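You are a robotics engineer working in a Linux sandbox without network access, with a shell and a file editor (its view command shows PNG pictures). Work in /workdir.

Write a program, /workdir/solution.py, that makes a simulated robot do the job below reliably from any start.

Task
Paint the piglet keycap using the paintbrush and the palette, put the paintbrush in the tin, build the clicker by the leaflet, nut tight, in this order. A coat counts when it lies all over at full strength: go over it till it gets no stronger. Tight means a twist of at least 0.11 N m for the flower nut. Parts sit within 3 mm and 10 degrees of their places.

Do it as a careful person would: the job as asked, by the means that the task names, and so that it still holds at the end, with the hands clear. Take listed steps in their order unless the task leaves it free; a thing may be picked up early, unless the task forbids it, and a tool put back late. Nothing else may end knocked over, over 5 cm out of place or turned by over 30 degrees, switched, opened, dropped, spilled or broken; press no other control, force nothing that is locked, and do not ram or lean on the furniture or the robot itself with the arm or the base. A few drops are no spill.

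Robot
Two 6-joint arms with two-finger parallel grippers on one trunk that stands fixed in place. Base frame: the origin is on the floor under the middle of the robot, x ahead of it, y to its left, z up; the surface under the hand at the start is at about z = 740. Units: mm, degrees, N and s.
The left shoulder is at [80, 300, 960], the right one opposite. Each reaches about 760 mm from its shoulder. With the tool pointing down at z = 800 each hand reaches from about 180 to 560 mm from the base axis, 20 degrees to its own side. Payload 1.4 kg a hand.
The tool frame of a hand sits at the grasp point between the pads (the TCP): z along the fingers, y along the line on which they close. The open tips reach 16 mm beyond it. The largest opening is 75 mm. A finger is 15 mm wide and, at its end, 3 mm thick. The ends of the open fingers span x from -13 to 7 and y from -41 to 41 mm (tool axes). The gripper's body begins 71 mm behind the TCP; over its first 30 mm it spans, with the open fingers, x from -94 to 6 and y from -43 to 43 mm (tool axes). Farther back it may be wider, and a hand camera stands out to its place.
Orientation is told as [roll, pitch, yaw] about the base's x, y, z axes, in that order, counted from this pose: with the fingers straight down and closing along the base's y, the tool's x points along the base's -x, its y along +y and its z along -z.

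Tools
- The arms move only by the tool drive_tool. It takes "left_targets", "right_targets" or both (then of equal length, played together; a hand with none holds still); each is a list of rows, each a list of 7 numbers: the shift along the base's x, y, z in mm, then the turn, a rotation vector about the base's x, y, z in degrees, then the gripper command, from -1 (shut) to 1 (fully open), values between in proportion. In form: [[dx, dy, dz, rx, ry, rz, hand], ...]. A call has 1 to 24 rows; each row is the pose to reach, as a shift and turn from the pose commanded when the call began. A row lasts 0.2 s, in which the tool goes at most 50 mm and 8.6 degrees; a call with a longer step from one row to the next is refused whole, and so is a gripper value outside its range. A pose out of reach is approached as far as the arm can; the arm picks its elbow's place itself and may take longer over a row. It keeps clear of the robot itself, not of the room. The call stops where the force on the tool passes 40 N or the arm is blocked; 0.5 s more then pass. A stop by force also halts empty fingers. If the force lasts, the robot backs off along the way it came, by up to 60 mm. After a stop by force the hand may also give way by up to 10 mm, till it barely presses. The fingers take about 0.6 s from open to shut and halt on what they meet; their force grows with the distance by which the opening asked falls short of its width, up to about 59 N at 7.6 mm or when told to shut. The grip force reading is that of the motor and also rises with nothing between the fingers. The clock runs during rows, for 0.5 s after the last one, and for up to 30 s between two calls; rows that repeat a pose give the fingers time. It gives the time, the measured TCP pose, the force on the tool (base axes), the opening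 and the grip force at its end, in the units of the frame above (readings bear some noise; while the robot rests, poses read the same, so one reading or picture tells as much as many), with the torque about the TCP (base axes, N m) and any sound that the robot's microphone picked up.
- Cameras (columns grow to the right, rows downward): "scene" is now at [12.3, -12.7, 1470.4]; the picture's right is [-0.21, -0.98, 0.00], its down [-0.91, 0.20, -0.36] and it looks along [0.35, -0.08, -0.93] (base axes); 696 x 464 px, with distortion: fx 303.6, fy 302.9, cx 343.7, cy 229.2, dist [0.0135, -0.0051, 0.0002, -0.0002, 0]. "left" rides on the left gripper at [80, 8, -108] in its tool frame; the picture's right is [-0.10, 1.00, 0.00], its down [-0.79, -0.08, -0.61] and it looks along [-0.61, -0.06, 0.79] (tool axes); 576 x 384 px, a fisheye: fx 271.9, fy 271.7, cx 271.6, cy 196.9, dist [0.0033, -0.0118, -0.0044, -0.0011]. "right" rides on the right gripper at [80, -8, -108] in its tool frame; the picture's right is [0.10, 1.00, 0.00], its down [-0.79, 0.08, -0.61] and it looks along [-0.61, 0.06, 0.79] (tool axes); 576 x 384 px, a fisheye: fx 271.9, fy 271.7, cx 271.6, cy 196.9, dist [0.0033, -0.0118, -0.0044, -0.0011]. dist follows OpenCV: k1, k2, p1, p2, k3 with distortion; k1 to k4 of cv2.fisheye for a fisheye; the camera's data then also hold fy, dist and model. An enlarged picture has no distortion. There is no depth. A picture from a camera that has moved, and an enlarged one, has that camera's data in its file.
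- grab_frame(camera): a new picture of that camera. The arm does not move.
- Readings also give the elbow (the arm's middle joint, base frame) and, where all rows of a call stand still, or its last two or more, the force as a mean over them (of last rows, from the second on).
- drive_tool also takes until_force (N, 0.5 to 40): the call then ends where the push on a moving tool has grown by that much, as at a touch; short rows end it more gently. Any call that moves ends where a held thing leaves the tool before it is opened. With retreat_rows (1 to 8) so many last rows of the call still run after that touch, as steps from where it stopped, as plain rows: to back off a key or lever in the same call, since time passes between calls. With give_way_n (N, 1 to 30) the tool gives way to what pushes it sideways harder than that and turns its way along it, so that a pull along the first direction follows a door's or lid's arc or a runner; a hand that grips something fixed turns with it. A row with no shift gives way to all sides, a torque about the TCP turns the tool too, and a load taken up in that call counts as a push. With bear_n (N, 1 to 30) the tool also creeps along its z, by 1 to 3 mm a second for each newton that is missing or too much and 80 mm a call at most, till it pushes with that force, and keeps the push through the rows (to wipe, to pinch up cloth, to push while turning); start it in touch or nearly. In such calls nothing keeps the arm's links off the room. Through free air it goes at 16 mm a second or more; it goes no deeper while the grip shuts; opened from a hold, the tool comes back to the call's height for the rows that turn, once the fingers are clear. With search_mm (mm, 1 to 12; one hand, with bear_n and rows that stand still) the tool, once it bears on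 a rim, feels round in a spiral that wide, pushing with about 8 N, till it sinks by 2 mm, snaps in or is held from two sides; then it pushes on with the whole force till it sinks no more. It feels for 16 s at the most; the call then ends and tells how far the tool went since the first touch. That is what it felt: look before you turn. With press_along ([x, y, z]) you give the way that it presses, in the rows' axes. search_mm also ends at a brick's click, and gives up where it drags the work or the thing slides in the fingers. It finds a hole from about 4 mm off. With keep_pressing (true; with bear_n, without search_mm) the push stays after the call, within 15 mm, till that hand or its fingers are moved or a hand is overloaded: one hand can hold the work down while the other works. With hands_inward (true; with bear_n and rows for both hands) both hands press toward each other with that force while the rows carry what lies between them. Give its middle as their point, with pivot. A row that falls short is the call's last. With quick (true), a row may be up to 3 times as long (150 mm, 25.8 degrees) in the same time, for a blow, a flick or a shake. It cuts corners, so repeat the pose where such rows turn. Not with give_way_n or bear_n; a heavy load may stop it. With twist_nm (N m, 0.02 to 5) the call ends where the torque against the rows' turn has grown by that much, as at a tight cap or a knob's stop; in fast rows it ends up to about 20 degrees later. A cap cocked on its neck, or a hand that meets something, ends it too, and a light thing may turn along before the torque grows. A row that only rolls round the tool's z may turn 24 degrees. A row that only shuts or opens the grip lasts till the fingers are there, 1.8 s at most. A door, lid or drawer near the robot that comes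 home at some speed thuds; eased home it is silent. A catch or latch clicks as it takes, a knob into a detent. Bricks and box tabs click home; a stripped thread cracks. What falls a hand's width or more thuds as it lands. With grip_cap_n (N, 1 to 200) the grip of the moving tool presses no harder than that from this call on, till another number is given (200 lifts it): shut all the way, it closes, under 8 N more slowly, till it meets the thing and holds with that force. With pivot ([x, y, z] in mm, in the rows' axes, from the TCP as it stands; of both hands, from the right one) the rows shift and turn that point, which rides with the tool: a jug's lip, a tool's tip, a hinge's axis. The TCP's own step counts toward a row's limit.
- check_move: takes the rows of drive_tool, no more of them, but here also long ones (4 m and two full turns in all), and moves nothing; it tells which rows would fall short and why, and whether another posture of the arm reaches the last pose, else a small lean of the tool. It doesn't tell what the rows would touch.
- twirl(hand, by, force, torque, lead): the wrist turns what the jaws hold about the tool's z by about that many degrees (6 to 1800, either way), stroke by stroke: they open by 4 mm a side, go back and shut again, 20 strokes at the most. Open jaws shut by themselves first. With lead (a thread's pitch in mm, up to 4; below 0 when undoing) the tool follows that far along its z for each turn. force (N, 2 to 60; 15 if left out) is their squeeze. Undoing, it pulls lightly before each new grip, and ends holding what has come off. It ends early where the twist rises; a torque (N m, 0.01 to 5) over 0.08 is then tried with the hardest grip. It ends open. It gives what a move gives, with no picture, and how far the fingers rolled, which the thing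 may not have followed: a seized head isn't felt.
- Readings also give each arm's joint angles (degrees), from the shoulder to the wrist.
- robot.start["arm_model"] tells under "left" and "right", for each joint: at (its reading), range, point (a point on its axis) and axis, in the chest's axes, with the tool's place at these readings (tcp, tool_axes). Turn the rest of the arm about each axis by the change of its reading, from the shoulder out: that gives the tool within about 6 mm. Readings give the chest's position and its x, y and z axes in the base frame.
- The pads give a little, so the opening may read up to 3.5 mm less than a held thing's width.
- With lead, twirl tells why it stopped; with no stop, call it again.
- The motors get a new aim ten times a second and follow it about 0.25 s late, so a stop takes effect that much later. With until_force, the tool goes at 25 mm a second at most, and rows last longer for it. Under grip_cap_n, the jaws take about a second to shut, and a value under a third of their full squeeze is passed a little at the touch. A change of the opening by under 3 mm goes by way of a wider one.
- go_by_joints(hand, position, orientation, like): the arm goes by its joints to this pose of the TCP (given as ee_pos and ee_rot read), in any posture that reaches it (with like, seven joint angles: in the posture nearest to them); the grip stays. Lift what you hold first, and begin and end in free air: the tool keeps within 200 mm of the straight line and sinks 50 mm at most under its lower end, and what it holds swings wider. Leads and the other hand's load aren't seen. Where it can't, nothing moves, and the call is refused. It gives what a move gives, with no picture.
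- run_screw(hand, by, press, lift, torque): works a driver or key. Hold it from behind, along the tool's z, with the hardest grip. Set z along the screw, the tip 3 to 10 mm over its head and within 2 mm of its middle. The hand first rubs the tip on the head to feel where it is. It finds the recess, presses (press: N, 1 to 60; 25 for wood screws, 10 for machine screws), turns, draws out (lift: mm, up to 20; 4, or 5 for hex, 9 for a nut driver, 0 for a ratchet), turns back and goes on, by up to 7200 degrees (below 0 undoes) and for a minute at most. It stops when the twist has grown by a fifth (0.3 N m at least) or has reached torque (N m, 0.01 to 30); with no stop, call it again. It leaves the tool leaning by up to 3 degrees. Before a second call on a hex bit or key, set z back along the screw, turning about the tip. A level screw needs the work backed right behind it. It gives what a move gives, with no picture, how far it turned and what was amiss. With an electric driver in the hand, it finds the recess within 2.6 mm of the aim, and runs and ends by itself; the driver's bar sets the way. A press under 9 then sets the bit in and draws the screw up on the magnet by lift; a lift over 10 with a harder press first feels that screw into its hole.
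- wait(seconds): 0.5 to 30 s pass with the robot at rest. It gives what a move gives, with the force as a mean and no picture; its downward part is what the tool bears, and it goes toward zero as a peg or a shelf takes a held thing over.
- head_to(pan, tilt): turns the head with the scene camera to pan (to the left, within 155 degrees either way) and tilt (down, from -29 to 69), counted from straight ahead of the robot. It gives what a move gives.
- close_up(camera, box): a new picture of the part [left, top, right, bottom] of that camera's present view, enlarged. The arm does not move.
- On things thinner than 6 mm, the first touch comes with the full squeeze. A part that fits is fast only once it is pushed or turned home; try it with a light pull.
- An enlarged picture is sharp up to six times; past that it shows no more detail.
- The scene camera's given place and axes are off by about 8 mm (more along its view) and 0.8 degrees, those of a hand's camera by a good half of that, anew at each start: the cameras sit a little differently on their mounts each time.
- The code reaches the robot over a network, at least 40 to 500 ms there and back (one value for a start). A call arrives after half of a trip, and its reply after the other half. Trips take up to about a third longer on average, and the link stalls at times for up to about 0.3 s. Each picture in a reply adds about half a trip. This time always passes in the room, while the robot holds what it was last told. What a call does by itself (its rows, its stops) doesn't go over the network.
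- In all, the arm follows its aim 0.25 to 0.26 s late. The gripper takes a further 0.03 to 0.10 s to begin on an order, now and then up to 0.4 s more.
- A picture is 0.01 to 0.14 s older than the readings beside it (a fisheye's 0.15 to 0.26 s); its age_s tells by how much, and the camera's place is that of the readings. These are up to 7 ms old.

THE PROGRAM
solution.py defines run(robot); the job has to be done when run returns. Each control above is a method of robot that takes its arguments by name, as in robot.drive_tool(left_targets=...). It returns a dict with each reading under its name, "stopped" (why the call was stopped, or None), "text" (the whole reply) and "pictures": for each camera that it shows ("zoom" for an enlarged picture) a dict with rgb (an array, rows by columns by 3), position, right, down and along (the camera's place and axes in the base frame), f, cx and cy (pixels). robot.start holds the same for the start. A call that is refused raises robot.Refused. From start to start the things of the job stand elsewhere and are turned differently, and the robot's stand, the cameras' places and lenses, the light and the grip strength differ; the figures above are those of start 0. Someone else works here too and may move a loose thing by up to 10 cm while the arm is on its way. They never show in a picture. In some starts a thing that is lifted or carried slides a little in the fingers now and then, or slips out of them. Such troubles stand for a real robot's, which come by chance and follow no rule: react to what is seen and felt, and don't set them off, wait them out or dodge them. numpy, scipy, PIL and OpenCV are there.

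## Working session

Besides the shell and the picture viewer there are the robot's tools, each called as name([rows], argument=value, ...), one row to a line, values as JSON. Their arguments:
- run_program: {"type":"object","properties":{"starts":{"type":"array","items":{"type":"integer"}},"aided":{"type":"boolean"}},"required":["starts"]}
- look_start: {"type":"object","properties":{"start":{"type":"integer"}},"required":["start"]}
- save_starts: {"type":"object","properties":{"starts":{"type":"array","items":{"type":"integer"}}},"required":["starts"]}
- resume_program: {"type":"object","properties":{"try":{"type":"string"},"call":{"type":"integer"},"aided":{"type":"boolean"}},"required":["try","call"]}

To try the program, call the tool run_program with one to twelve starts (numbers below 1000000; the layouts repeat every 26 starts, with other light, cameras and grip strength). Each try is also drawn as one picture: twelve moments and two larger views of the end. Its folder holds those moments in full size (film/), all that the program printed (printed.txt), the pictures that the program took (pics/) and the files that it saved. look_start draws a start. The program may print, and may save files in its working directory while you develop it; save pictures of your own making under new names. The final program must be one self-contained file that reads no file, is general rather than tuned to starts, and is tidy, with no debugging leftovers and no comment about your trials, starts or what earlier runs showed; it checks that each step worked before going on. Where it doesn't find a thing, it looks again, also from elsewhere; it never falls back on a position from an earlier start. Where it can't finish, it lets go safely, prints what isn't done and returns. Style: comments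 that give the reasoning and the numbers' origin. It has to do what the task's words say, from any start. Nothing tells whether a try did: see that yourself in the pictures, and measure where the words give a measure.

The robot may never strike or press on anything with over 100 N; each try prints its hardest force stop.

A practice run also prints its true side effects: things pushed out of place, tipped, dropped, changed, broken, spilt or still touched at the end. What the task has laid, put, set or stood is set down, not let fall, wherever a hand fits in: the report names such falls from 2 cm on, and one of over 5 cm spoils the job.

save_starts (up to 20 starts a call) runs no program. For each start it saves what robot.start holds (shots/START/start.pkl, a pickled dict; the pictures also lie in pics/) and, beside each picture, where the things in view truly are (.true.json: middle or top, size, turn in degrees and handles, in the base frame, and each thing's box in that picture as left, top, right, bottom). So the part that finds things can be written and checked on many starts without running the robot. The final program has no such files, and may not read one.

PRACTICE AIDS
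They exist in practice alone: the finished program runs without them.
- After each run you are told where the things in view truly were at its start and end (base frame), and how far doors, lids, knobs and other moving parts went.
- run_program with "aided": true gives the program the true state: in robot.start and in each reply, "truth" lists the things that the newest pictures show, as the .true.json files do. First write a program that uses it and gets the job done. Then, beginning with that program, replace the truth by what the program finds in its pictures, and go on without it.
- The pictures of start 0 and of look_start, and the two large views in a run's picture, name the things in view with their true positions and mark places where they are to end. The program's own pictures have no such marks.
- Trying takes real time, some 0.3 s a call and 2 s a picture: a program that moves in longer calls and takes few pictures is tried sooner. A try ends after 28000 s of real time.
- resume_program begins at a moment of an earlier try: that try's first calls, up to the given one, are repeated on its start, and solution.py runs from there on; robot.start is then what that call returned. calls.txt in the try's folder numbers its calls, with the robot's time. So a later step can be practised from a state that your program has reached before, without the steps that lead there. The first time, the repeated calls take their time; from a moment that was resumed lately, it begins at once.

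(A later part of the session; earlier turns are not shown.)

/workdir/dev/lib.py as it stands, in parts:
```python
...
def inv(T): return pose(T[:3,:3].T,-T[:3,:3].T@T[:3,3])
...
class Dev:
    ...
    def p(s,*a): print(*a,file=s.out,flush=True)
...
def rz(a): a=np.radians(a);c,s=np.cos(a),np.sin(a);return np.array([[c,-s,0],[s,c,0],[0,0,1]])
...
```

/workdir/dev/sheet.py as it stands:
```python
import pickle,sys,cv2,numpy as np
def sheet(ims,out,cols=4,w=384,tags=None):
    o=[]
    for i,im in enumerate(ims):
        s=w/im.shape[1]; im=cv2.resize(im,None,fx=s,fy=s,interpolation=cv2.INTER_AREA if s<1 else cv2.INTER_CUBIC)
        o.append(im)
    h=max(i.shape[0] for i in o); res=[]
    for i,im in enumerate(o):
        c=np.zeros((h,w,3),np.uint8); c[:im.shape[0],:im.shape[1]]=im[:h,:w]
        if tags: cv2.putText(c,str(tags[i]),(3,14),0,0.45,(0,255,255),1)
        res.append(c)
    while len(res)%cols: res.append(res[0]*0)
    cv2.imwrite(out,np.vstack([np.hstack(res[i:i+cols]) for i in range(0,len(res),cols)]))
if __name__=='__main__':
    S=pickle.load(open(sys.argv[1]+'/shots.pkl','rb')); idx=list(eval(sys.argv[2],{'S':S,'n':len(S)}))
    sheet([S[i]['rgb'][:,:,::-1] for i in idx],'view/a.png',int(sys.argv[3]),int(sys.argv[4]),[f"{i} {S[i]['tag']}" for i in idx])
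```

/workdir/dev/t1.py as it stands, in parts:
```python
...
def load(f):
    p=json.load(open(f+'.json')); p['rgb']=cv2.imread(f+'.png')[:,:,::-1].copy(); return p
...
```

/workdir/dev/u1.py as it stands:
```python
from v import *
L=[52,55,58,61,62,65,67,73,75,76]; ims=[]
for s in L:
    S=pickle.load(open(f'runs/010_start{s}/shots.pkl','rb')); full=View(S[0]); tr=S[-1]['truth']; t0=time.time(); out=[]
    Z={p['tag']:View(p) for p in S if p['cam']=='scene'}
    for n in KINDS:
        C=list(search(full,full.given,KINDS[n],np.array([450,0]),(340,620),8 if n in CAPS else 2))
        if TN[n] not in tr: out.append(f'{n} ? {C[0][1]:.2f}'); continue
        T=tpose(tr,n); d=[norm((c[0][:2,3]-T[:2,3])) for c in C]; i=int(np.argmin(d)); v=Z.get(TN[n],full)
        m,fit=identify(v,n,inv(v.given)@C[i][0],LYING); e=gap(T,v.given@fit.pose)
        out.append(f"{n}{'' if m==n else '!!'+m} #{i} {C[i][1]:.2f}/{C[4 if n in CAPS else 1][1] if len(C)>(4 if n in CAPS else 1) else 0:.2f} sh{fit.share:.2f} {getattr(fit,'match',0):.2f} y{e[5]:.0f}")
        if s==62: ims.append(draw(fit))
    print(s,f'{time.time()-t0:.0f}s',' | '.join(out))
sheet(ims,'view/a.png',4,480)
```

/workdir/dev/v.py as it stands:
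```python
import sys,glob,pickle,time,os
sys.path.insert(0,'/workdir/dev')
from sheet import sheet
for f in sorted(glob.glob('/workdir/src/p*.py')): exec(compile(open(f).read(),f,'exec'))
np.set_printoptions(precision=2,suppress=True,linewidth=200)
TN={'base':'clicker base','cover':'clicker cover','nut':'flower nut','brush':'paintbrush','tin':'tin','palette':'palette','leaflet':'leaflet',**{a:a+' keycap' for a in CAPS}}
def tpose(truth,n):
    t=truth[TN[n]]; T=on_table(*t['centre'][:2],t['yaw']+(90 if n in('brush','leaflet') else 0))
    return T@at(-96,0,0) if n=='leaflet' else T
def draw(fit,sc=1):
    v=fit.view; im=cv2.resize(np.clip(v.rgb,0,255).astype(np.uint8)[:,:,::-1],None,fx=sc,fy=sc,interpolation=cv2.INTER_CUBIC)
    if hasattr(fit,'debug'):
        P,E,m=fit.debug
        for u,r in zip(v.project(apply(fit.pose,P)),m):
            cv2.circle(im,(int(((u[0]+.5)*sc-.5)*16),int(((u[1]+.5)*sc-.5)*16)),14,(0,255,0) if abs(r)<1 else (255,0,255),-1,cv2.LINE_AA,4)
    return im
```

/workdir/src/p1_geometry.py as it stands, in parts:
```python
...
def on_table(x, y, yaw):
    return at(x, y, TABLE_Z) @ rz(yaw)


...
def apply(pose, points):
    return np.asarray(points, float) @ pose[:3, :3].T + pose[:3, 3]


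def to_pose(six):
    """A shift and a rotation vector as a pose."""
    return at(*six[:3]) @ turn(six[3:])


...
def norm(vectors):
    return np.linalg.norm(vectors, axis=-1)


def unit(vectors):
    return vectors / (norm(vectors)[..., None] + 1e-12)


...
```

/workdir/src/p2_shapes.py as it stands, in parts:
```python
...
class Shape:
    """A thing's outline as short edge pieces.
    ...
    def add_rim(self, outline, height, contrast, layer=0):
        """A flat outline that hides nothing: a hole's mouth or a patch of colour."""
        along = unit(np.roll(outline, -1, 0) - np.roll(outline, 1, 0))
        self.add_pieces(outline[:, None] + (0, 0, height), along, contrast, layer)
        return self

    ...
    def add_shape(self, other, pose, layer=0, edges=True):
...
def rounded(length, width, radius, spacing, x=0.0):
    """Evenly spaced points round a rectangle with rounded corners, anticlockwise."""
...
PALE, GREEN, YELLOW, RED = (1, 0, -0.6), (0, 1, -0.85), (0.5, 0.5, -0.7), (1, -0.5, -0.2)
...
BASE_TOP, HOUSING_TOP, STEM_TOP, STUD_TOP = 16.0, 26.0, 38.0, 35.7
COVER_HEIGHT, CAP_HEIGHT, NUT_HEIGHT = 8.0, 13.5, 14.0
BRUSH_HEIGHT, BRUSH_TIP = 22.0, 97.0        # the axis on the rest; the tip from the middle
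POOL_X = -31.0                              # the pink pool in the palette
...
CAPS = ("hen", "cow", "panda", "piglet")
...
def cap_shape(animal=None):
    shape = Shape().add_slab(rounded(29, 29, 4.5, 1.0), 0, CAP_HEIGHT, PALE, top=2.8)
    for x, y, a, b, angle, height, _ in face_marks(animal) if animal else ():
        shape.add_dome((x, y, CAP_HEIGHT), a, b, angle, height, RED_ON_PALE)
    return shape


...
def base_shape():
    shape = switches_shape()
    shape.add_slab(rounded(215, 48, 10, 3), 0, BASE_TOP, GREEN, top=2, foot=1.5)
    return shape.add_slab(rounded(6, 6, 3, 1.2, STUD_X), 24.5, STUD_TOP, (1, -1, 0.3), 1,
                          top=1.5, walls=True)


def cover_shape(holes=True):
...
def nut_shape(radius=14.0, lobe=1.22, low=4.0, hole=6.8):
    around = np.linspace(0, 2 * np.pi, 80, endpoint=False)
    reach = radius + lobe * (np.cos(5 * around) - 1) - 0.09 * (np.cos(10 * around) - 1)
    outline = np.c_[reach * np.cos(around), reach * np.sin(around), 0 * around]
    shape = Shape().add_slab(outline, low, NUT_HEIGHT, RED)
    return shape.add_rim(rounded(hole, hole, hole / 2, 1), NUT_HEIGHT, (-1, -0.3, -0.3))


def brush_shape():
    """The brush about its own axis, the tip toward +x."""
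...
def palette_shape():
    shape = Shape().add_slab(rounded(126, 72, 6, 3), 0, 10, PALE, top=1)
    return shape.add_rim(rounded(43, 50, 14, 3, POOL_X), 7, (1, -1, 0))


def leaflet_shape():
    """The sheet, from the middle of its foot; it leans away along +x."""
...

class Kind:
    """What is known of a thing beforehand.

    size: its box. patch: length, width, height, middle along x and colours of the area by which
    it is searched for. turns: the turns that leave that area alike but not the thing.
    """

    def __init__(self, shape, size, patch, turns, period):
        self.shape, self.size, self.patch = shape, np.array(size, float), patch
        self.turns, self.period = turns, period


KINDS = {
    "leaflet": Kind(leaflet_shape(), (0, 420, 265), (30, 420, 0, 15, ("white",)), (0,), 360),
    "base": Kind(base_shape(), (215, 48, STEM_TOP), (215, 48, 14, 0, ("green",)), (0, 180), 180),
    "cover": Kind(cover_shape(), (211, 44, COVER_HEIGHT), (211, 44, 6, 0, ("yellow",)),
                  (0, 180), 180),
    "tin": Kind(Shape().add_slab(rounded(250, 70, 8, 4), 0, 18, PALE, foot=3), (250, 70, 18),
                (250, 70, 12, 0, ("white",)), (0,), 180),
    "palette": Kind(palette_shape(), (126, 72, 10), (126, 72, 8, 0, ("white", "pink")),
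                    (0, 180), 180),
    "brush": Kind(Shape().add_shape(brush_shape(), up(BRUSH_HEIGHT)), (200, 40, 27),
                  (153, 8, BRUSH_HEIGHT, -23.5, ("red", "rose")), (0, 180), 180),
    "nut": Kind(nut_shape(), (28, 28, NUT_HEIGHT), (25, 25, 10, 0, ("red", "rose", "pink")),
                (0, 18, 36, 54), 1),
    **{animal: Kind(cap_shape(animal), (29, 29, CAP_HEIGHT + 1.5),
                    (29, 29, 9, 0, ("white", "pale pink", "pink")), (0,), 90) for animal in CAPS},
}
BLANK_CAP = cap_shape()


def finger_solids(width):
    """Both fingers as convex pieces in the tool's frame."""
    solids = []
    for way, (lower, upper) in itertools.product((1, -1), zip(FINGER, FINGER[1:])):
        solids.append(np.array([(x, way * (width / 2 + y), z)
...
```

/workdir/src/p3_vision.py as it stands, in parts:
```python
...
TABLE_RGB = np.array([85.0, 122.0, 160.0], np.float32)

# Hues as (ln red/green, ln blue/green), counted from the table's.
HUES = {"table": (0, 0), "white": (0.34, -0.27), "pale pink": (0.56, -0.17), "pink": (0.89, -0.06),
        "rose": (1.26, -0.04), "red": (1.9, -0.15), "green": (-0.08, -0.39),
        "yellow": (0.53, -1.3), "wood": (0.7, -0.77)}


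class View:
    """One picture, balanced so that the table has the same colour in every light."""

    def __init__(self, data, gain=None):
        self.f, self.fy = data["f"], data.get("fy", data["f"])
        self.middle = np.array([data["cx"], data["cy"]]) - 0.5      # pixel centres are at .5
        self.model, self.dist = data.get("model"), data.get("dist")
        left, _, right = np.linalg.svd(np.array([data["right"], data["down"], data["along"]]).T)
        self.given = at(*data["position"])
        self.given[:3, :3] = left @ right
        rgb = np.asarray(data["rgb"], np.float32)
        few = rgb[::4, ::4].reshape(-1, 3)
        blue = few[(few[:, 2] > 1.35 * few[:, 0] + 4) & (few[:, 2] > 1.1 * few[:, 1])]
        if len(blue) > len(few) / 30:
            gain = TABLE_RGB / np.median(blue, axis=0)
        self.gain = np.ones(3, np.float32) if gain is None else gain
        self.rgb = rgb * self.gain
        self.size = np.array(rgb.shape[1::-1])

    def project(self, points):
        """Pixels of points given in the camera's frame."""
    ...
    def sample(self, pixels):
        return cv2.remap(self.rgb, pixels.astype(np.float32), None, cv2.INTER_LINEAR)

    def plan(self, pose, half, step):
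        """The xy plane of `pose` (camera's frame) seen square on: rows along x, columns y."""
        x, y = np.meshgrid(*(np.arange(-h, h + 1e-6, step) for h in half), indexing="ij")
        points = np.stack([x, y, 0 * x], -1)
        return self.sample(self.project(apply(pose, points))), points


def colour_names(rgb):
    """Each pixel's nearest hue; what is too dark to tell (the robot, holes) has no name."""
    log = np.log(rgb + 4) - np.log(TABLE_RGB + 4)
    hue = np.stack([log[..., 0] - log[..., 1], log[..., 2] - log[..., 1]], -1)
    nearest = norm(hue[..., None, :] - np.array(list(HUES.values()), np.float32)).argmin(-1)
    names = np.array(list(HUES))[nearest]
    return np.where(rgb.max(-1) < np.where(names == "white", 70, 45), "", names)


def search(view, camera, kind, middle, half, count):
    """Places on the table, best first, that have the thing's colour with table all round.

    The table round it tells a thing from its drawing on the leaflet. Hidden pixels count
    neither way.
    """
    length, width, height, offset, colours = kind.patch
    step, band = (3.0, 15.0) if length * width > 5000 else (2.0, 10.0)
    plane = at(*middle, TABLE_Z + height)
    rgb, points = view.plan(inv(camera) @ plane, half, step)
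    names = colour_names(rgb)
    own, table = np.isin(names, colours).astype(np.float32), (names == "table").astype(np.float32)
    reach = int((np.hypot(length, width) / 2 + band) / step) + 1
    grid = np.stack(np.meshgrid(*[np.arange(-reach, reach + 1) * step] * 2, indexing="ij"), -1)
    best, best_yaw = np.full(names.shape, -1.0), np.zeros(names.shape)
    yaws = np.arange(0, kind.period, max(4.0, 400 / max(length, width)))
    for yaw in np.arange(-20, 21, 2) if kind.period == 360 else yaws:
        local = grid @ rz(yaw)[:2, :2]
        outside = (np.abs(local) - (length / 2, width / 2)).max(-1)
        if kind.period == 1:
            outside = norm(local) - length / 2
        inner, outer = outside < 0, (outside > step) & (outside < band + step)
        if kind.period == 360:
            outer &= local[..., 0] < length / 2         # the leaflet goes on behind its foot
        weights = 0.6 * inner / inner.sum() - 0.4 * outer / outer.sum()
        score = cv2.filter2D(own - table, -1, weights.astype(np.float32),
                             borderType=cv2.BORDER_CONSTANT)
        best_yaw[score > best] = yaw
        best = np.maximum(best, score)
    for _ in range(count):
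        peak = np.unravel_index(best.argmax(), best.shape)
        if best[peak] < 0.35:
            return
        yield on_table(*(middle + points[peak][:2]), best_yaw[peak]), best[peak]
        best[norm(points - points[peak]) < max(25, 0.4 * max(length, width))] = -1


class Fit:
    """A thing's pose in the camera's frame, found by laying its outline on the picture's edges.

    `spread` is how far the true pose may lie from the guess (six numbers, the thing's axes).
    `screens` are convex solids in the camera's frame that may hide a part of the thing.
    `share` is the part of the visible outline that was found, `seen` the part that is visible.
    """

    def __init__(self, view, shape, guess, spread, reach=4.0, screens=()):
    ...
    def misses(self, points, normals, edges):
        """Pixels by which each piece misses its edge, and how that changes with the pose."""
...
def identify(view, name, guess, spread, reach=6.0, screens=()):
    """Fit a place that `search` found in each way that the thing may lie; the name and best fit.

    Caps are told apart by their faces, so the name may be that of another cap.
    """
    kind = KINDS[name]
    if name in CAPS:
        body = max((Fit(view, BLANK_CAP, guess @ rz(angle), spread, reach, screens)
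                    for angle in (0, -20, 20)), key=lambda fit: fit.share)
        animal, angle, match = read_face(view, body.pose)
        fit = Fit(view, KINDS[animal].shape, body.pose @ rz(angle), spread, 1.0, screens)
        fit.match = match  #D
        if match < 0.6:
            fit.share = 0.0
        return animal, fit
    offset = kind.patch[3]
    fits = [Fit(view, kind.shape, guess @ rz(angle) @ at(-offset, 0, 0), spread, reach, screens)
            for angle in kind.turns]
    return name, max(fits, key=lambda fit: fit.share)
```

View /workdir/view/a.png

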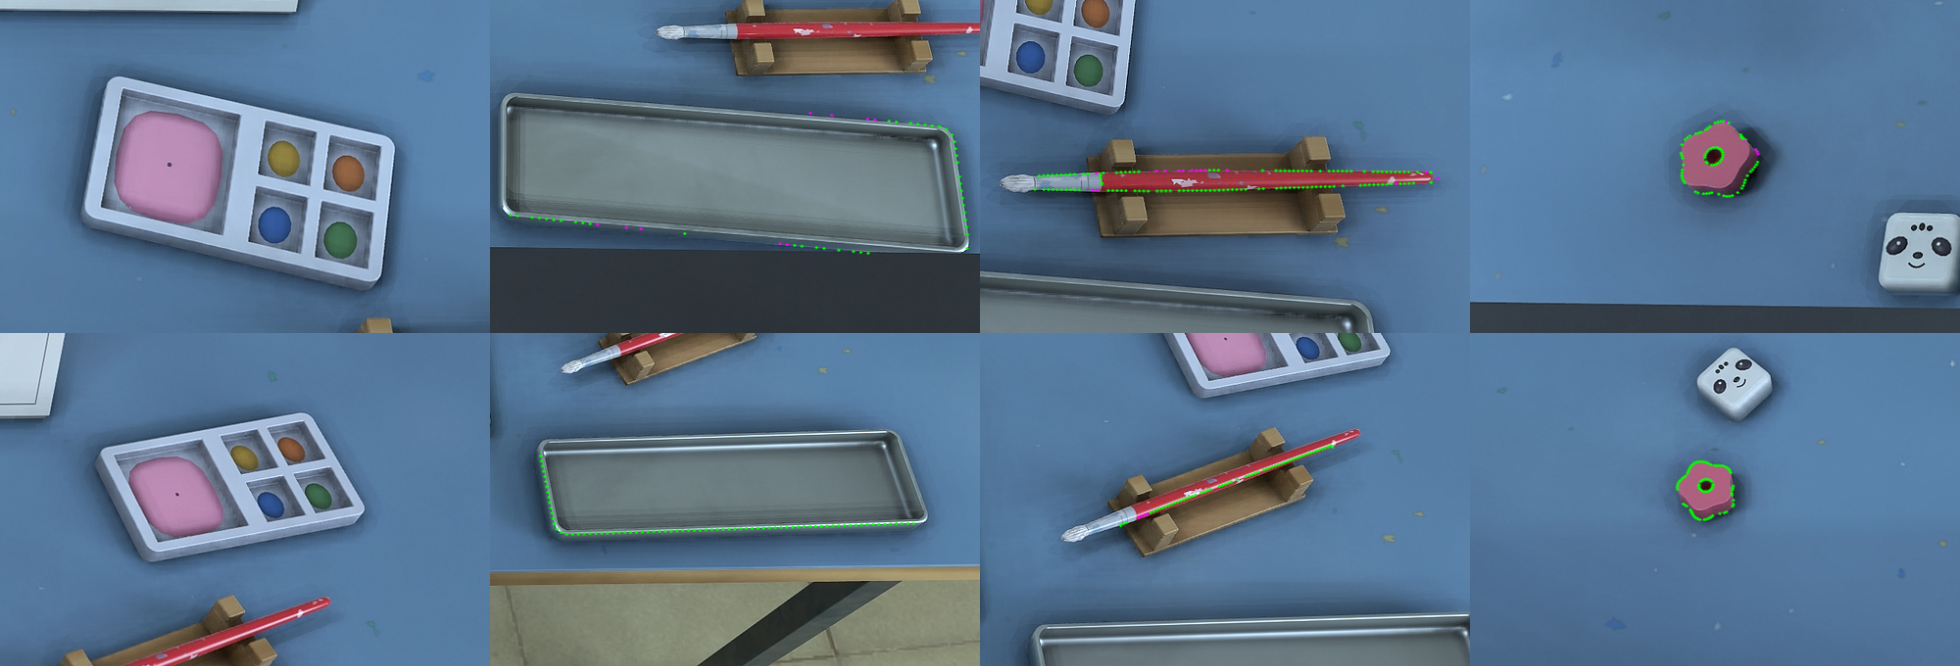

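```bash
cd /workdir; cat > dev/u2.py <<'E'
from v import *
import json
PTS={'table':('base',[(x,y,0) for x in(-60,0,60) for y in(-34,34)]),'green':('base',[(x,y,16) for x in(-59,-21,17,60) for y in(-12,12)]),'yellow':('cover',[(x,y,8) for x in(-59,-21,17,60) for y in(-12,12)]),
'pool':('palette',[(-31+x,y,7) for x in(-8,8) for y in(-8,8)]),'palwhite':('palette',[(x,y,10) for x in(-40,-20,0,20,40) for y in(-33,33)]),'tin':('tin',[(x,y,4) for x in(-80,0,80) for y in(-12,12)]),
'nut':('nut',[(x,y,14) for x in(-5.5,5.5) for y in(-5.5,5.5)]),'cap':('cow',[(0,5,13.5),(0,2,13.5),(-2,7,13.5)]),'pig':('piglet',[(0,3,13.5),(8,-6,13.5),(-8,-6,13.5)]),'red':('brush',[(x,0,25) for x in(-30,-20,25,35,40)]),'wood':('brush',[(x,y,4) for x in(-20,0,20) for y in(-16,14)])}
R={k:[] for k in PTS}
for s in [52,55,58,61,62,65,67,73,75,76]:
    S=pickle.load(open(f'runs/010_start{s}/shots.pkl','rb')); full=View(S[0]); tr=S[-1]['truth']; Z={p['tag']:View(p) for p in S if p['cam']=='scene'}
    A=[];B=[]
    for n in ('cover','hen','base','piglet'):
        T=tpose(tr,n); v=Z[TN[n]]; c=min(search(full,full.given,KINDS[n],np.array([450,0]),(340,620),8),key=lambda c:norm(c[0][:2,3]-T[:2,3]))[0]
        m,f=identify(v,n,inv(v.given)@c,LYING); P=[(x,y,0) for x in(-50,50) for y in(-20,20)] if n in('cover','base') else [(0,0,0)]
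        A+=list(apply(T,P)); B+=list(v.project(apply(f.pose,P))*0+full.project(apply(f.pose,P)))
    from scipy.optimize import least_squares
    x=least_squares(lambda x:np.r_[(full.project(apply(inv(full.given@to_pose(x)),A))-B).ravel(),x*np.array([.02,.02,.02,.2,.2,.2])],np.zeros(6),diff_step=None,x_scale=1,jac=lambda x:np.array([(np.r_[(full.project(apply(inv(full.given@to_pose(x+e*.01)),A))-full.project(apply(inv(full.given@to_pose(x)),A))).ravel()/.01,e*np.array([.02,.02,.02,.2,.2,.2])]) for e in np.eye(6)]).T).x
    print(s,x,full.gain)
    for k,(n,P) in PTS.items():
        v=Z[TN[n]]; c=np.median(v.sample(v.project(apply(inv(v.given@to_pose(x))@tpose(tr,n),P))[None])[0],0); l=np.log(c+4)-np.log(TABLE_RGB+4); R[k].append([l[0]-l[1],l[2]-l[1],c.max()/100])
for k in R: print(k,np.min(R[k],0),np.median(R[k],0),np.max(R[k],0))
E
python3 dev/u2.py
```

```text
52 [-1.34 -2.08 -8.59 -0.04  0.09 -0.66] [1.16 1.28 1.31]
55 [ 2.59 -3.78 -8.17  0.17  0.74 -0.26] [0.9  1.02 1.06]
58 [-4.92  4.25 -3.   -0.17  0.59  0.82] [1.13 1.2  1.25]
61 [ 7.95 -1.56 -1.56  0.05 -0.77  0.63] [1.18 1.33 1.43]
62 [-4.19 -4.48 -1.94 -0.18 -0.02  0.46] [1.2  1.31 1.34]
65 [ 34.28 335.3   89.03  22.14  -2.23   2.46] [1.   1.11 1.17]
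67 [-709.56  -93.12  722.24    7.64   74.95   19.6 ] [1. 1. 1.]
73 [-3.27  2.37 -5.83  0.06  0.41  0.26] [1.23 1.36 1.4 ]
75 [ 1.98 -5.25  7.5  -0.82 -0.45 -0.32] [1.16 1.28 1.3 ]
76 [ 7.66  4.13 -0.69  0.61  0.02 -0.19] [1.08 1.22 1.28]
table [-0.06 -0.12  0.96] [-0.01 -0.01  1.28] [0.1  0.01 1.57]
green [-0.09 -0.27  1.54] [-0.07 -0.27  1.7 ] [ 0.01 -0.02  1.8 ]
yellow [ 0.19 -1.08  1.2 ] [ 0.4  -1.05  1.74] [ 0.4  -0.23  1.88]
pool [ 0.   -0.05  1.38] [ 0.63 -0.01  1.87] [ 0.65 -0.    2.02]
palwhite [ 0.01 -0.14  1.09] [ 0.22 -0.13  2.17] [0.23 0.   2.32]
tin [ 0.   -0.24  1.09] [ 0.21 -0.22  1.34] [ 0.22 -0.    1.59]
nut [-0.   -0.26  0.  ] [ 0.9  -0.01  1.69] [0.92 0.02 1.81]
cap [ 0.   -0.2   1.58] [ 0.24 -0.19  2.15] [ 0.25 -0.    2.3 ]
pig [-0.02 -0.11  1.36] [ 0.39 -0.11  2.11] [ 0.4  -0.02  2.25]
red [-0.01 -0.14  1.45] [ 1.4  -0.08  1.6 ] [ 1.51 -0.01  1.72]
wood [-0.   -0.55  1.01] [ 0.51 -0.52  1.21] [ 0.76 -0.01  1.63]/workdir/src/p3_vision.py:198: RuntimeWarning: invalid value encountered in divide
  ink = cv2.GaussianBlur(np.maximum(1 - rgb[..., 1] / np.median(rgb[..., 1]), 0), (0, 0), 3)
```

```bash
cd /workdir; python3 - <<'E'
import re
s=open('src/p3_vision.py').read()
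s=s.replace('''# Hues as (ln red/green, ln blue/green), counted from the table's.
HUES = {"table": (0, 0), "white": (0.34, -0.27), "pale pink": (0.56, -0.17), "pink": (0.89, -0.06),
        "rose": (1.26, -0.04), "red": (1.9, -0.15), "green": (-0.08, -0.39),
        "yellow": (0.53, -1.3), "wood": (0.7, -0.77)}
''','''# Hues as (ln red/green, ln blue/green), counted from the table's, in the scene camera. The hand
# cameras show all hues a third stronger.
HUES = {"table": (0, 0), "white": (0.21, -0.17), "pink": (0.55, -0.03), "rose": (0.9, -0.01),
        "red": (1.4, -0.08), "green": (-0.07, -0.27), "yellow": (0.4, -1.0), "wood": (0.5, -0.52)}
HAND_SATURATION = 1.33
''')
s=s.replace('def __init__(self, data, gain=None):','def __init__(self, data, saturation=1.0):')
s=s.replace('''        blue = few[(few[:, 2] > 1.35 * few[:, 0] + 4) & (few[:, 2] > 1.1 * few[:, 1])]
        if len(blue) > len(few) / 30:
            gain = TABLE_RGB / np.median(blue, axis=0)
        self.gain = np.ones(3, np.float32) if gain is None else gain
        self.rgb = rgb * self.gain
''','''        # The table is the bluest large area in any picture of the work.
        blueness = np.log((few[:, 2] + 15) / (few[:, 0] + 15)) - (few[:, 1] > 1.05 * few[:, 2])
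        table = few[np.abs(blueness - np.percentile(blueness, 95, method="nearest")) < 0.08]
        self.rgb = rgb * (TABLE_RGB / np.maximum(np.median(table, axis=0), 20))
        self.saturation = saturation
''')
a=s.index('def colour_names'); b=s.index('def search')
s=s[:a].rstrip()+'''

    def colours(self, rgb):
        """Each pixel's nearest hue; what is too dark to tell (the robot, holes) has no name."""
        log = (np.log(rgb + 4) - np.log(TABLE_RGB + 4)) / self.saturation
        red, blue = log[..., 0] - log[..., 1], log[..., 2] - log[..., 1]
        nearest = np.argmin([np.hypot(red - r, blue - b) for r, b in HUES.values()], 0)
        names = np.array(list(HUES))[nearest]
        return np.where(rgb.max(-1) < np.where(names == "white", 75, 45), "", names)


'''+s[b:]
a=s.index('def search'); b=s.index('class Fit')
s=s[:a]+'''def search(view, camera, kind, middle, half, count):
    """Places on the table, best first, that have the thing's colours with table all round.

    The table round it tells a thing from its drawing on the leaflet. Hidden pixels count
    neither way.
    """
    step, band = (3.0, 15.0) if kind.size[0] * kind.size[1] > 9000 else (2.0, 10.0)
    rgb, points = view.plan(inv(camera) @ at(*middle, TABLE_Z + kind.seen_at), half, step)
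    names = view.colours(rgb)
    table = (names == "table").astype(np.float32)
    maps = [np.isin(names, colours) - table for *_, colours in kind.patches]
    reach = int((norm(kind.size[:2]) / 2 + band) / step) + 1
    grid = np.stack(np.meshgrid(*[np.arange(-reach, reach + 1) * step] * 2, indexing="ij"), -1)
    best, best_yaw = np.full(names.shape, -1.0), np.zeros(names.shape)
    for yaw in kind.yaws:
        local, score = grid @ rz(yaw)[:2, :2], 0
        for (length, width, x, _), colour_map in zip(kind.patches, maps):
            outside = (np.abs(local - (x, 0)) - (length / 2, width / 2)).max(-1)
            inner, outer = outside < 0, (outside > step) & (outside < band + step)
            if kind.open_behind:
                outer &= local[..., 0] < x + length / 2
            weights = (0.6 * inner / inner.sum() - 0.4 * outer / outer.sum()) / len(maps)
            score += cv2.filter2D(colour_map, -1, weights.astype(np.float32),
                                  borderType=cv2.BORDER_CONSTANT)
        best_yaw[score > best] = yaw
        best = np.maximum(best, score)
    for _ in range(count):
        peak = np.unravel_index(best.argmax(), best.shape)
        if best[peak] < 0.35:
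            return
        yield on_table(*(middle + points[peak][:2]), best_yaw[peak]), best[peak]
        best[norm(points - points[peak]) < max(25, 0.4 * kind.size.max())] = -1


'''+s[b:]
s=s.replace('''    offset = kind.patch[3]
    fits = [Fit(view, kind.shape, guess @ rz(angle) @ at(-offset, 0, 0), spread, reach, screens)
            for angle in kind.turns]
''','''    fits = [Fit(view, kind.shape, guess @ other, spread, reach, screens) for other in kind.others]
''')
s=s.replace('1 - rgb[..., 1] / np.median(rgb[..., 1]), 0), (0, 0), 3)','1 - rgb[..., 1] / (np.median(rgb[..., 1]) + 1), 0), (0, 0), 3)')
open('src/p3_vision.py','w').write(s)
s=open('src/p2_shapes.py').read()
a=s.index('class Kind'); b=s.index('BLANK_CAP')
s=s[:a]+'''class Kind:
    """What is known of a thing beforehand.

    size is its box. It is searched for by its patches (length, width, middle along x, colours),
    which lie at the height seen_at, turned by each of yaws. The patches look the same if the
    thing lies in one of the ways `others`.
    """

    def __init__(self, shape, size, seen_at, patches, yaws, others=(rz(0),), open_behind=False):
        self.shape, self.size, self.seen_at = shape, np.array(size, float), seen_at
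        self.patches, self.yaws, self.others, self.open_behind = patches, yaws, others, open_behind


EITHER_WAY = (rz(0), rz(180))
KINDS = {
    "leaflet": Kind(leaflet_shape(), (60, 420, 0), 0, [(30, 420, 15, ["white"])],
                    range(-20, 21, 2), open_behind=True),
    "base": Kind(base_shape(), (215, 48, STEM_TOP), 14, [(215, 48, 0, ["green"])],
                 range(0, 180, 4), EITHER_WAY),
    "cover": Kind(cover_shape(), (211, 44, COVER_HEIGHT), 6, [(211, 44, 0, ["yellow", "wood"])],
                  range(0, 180, 4), EITHER_WAY),
    "tin": Kind(Shape().add_rim(rounded(250, 70, 8, 4), 18, PALE), (250, 70, 18), 14,
                [(250, 70, 0, ["white"])], range(0, 180, 4)),
    "palette": Kind(palette_shape(), (126, 72, 10), 8,
                    [(126, 72, 0, ["white", "pink"]), (40, 46, POOL_X, ["pink", "rose"])],
                    range(0, 360, 8)),
    "brush": Kind(Shape().add_shape(brush_shape(), up(BRUSH_HEIGHT)), (200, 40, 27), BRUSH_HEIGHT,
                  [(153, 6, -23.5, ["pink", "rose", "red"])], range(0, 180, 3),
                  [at(x, 0, 0) @ way for x in (-8, 0, 8) for way in (rz(0), at(-47, 0, 0) @ rz(180))]),
    "nut": Kind(nut_shape(), (28, 28, NUT_HEIGHT), 11, [(23, 23, 0, ["pink", "rose", "red"])],
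                (0,), [rz(angle) for angle in (0, 18, 36, 54)]),
    **{animal: Kind(cap_shape(animal), (29, 29, CAP_HEIGHT + 1.5), 9,
                    [(29, 29, 0, ["white", "pink", "rose"])], range(0, 90, 15)) for animal in CAPS},
}
'''+s[b:]
open('src/p2_shapes.py','w').write(s)
E
cat >> dev/v.py <<'E'
def fitdims(V,mk,d,free,spread,its=5,reach=1.0):
    d=dict(d)
    for it in range(its):
        A=np.eye(len(free))*.3;B=np.zeros(len(free)); sh=mk(d); alt=[mk({**d,k:d[k]+.02}) for k in free]; out=[]
        for v in V:
            f=Fit(v[0],sh,v[1],spread,reach,v[2] if len(v)>2 else ()); out.append(f)
            if not hasattr(f,'debug'): continue
            v[1]=f.pose; P,E,m=f.debug; allp=sh.points(); idx=[np.abs(allp-p).sum(1).argmin() for p in P]
            dr=sh.directions[np.array(idx)//12]; u=v[0].project(apply(f.pose,P)); al=unit(v[0].project(apply(f.pose,P+.05*dr))-u); n=np.c_[-al[:,1],al[:,0]]
            r,J=f.misses(P,n,E); K=np.array([(f.misses(a.points()[idx],n,E)[0]-r)/.02 if len(a.points())==len(allp) else 0*r for a in alt]).T
            s=max(.3,1.5*np.median(abs(r))); w=1/(s*s+r*r)*min(1,30/len(r))
            JJ=J.T@(J*w[:,None])+np.diag(1/np.square(spread)); JK=J.T@(K*w[:,None])
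            A+=K.T@(K*w[:,None])-JK.T@np.linalg.solve(JJ,JK); B+=K.T@(w*r)-JK.T@np.linalg.solve(JJ,J.T@(w*r))
        for k,x in zip(free,-np.linalg.solve(A,B)): d[k]+=float(np.clip(x,-1.5,1.5))
    print({k:round(v,2) for k,v in d.items()},np.round([f.share for f in out],2)); return d,out
E
python3 dev/u1.py
```

```text
52 5s leaflet #0 1.00/0.64 sh0.89 0.00 y-0 | base #0 0.80/0.41 sh0.80 0.00 y-0 | cover #0 0.93/0.49 sh0.96 0.00 y0 | tin #0 0.86/0.60 sh0.94 0.00 y180 | palette #0 0.80/0.50 sh0.61 0.00 y-0 | brush #0 0.70/0.00 sh0.60 0.00 y-1 | nut #0 0.91/0.77 sh0.64 0.00 y-73 | hen #1 0.96/0.87 sh0.86 0.97 y-0 | cow #2 0.94/0.87 sh0.77 0.98 y-1 | panda #3 0.90/0.87 sh0.79 0.98 y-0 | piglet #0 0.97/0.87 sh0.90 0.94 y-1
55 5s leaflet ? 1.00 | base #0 0.86/0.38 sh0.83 0.00 y1 | cover #0 0.90/0.54 sh0.90 0.00 y-1 | tin #0 0.96/0.64 sh0.82 0.00 y179 | palette #0 0.79/0.50 sh0.52 0.00 y0 | brush #0 0.70/0.00 sh0.52 0.00 y-1 | nut #0 0.82/0.68 sh0.77 0.00 y-73 | hen #1 0.96/0.90 sh0.80 0.96 y-0 | cow #2 0.95/0.90 sh0.77 0.93 y0 | panda #3 0.95/0.90 sh0.91 0.95 y0 | piglet #0 0.97/0.90 sh0.96 0.96 y-0
58 5s leaflet ? 0.99 | base #0 0.89/0.42 sh0.88 0.00 y1 | cover #0 0.88/0.55 sh0.92 0.00 y1 | tin #0 0.99/0.66 sh0.86 0.00 y-179 | palette #0 0.79/0.49 sh0.73 0.00 y0 | brush #0 0.66/0.00 sh0.73 0.00 y0 | nut #0 0.85/0.70 sh0.75 0.00 y1 | hen #3 0.92/0.91 sh0.78 0.98 y1 | cow #1 0.96/0.91 sh0.78 0.96 y1 | panda #2 0.94/0.91 sh0.85 0.97 y0 | piglet #0 0.96/0.91 sh0.95 0.96 y0
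61 5s leaflet ? 0.93 | base #0 0.80/0.38 sh0.80 0.00 y0 | cover #0 0.83/0.67 sh0.93 0.00 y1 | tin #0 0.98/0.66 sh0.97 0.00 y-179 | palette #0 0.80/0.49 sh0.72 0.00 y1 | brush #0 0.65/0.00 sh0.65 0.00 y-0 | nut #0 0.79/0.70 sh0.82 0.00 y73 | hen #1 0.97/0.89 sh0.72 0.98 y1 | cow #0 0.97/0.89 sh0.74 0.96 y0 | panda #2 0.97/0.89 sh0.85 0.96 y1 | piglet #3 0.95/0.89 sh0.86 0.95 y-0
62 5s leaflet #0 0.99/0.64 sh0.98 0.00 y1 | base #0 0.76/0.39 sh0.69 0.00 y1 | cover #0 0.93/0.48 sh0.75 0.00 y1 | tin #0 0.75/0.60 sh0.54 0.00 y0 | palette #0 0.80/0.49 sh0.72 0.00 y0 | brush #0 0.66/0.00 sh0.68 0.00 y1 | nut #0 0.89/0.63 sh0.76 0.00 y145 | hen #2 0.96/0.91 sh0.75 0.99 y0 | cow #3 0.95/0.91 sh0.81 0.97 y1 | panda #0 0.98/0.91 sh0.79 0.98 y1 | piglet #1 0.96/0.91 sh0.87 0.96 y0
65 4s leaflet ? 0.94 | base #0 0.79/0.38 sh0.34 0.00 y-180 | cover #0 0.89/0.70 sh0.36 0.00 y0 | tin #0 0.95/0.64 sh0.82 0.00 y-179 | palette #0 0.73/0.48 sh0.56 0.00 y-0 | brush #0 0.67/0.36 sh0.55 0.00 y0 | nut #0 0.84/0.70 sh0.44 0.00 y146 | hen #2 0.93/0.91 sh0.61 0.92 y0 | cow #4 0.91/0.91 sh0.64 0.89 y1 | panda #0 0.98/0.91 sh0.81 0.95 y-0 | piglet #1 0.98/0.91 sh0.82 0.91 y1
67 5s leaflet ? 0.99 | base #0 0.88/0.40 sh0.82 0.00 y-0 | cover #0 0.83/0.55 sh0.90 0.00 y1 | tin #0 0.94/0.68 sh0.94 0.00 y-179 | palette #0 0.77/0.49 sh0.73 0.00 y0 | brush #0 0.65/0.00 sh0.58 0.00 y-0 | nut #0 0.81/0.61 sh0.66 0.00 y144 | hen #2 0.91/0.87 sh0.76 0.98 y1 | cow #1 0.91/0.87 sh0.85 0.97 y1 | panda #0 0.94/0.87 sh0.68 0.96 y-0 | piglet #4 0.87/0.87 sh0.87 0.97 y-0
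73 5s leaflet ? 0.95 | base #0 0.91/0.42 sh0.79 0.00 y1 | cover #0 0.88/0.54 sh0.92 0.00 y-0 | tin #0 0.98/0.68 sh0.90 0.00 y-180 | palette #0 0.78/0.49 sh0.69 0.00 y0 | brush #0 0.64/0.00 sh0.78 0.00 y1 | nut #0 0.82/0.65 sh0.77 0.00 y-143 | hen #2 0.92/0.91 sh0.82 0.96 y0 | cow #0 0.93/0.91 sh0.81 0.95 y1 | panda #3 0.91/0.91 sh0.88 0.95 y1 | piglet #1 0.92/0.91 sh0.92 0.97 y1
75 5s leaflet ? 0.94 | base #0 0.87/0.41 sh0.75 0.00 y-1 | cover #0 0.85/0.68 sh0.95 0.00 y-0 | tin #0 0.94/0.65 sh0.78 0.00 y179 | palette #0 0.76/0.48 sh0.70 0.00 y-0 | brush #0 0.62/0.00 sh0.64 0.00 y-0 | nut #0 0.84/0.67 sh0.72 0.00 y-145 | hen #3 0.94/0.93 sh0.76 0.97 y-1 | cow #2 0.95/0.93 sh0.86 0.94 y-1 | panda #0 0.97/0.93 sh0.82 0.97 y-1 | piglet #1 0.96/0.93 sh0.84 0.90 y-1
76 5s leaflet ? 0.99 | base #0 0.92/0.41 sh0.77 0.00 y0 | cover #0 0.94/0.61 sh0.98 0.00 y0 | tin #0 0.96/0.67 sh0.96 0.00 y180 | palette #0 0.78/0.48 sh0.71 0.00 y0 | brush #0 0.65/0.00 sh0.73 0.00 y-1 | nut #0 0.78/0.60 sh0.86 0.00 y72 | hen #1 0.96/0.88 sh0.79 0.98 y-0 | cow #2 0.94/0.88 sh0.85 0.96 y-1 | panda #0 0.97/0.88 sh0.92 0.96 y-1 | piglet #3 0.94/0.88 sh0.94 0.94 y-1
```

```bash
cd /workdir; sed -i 's/^L=.*/L=[65]; ims=[]/; s/s==62/s==65/' dev/u1.py; sed -i 's/ims.append(draw(fit))/ims.append(draw(fit)[30:430,98:598])/' dev/u1.py; python3 dev/u1.py >/dev/null
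```

```text
(no output)
```

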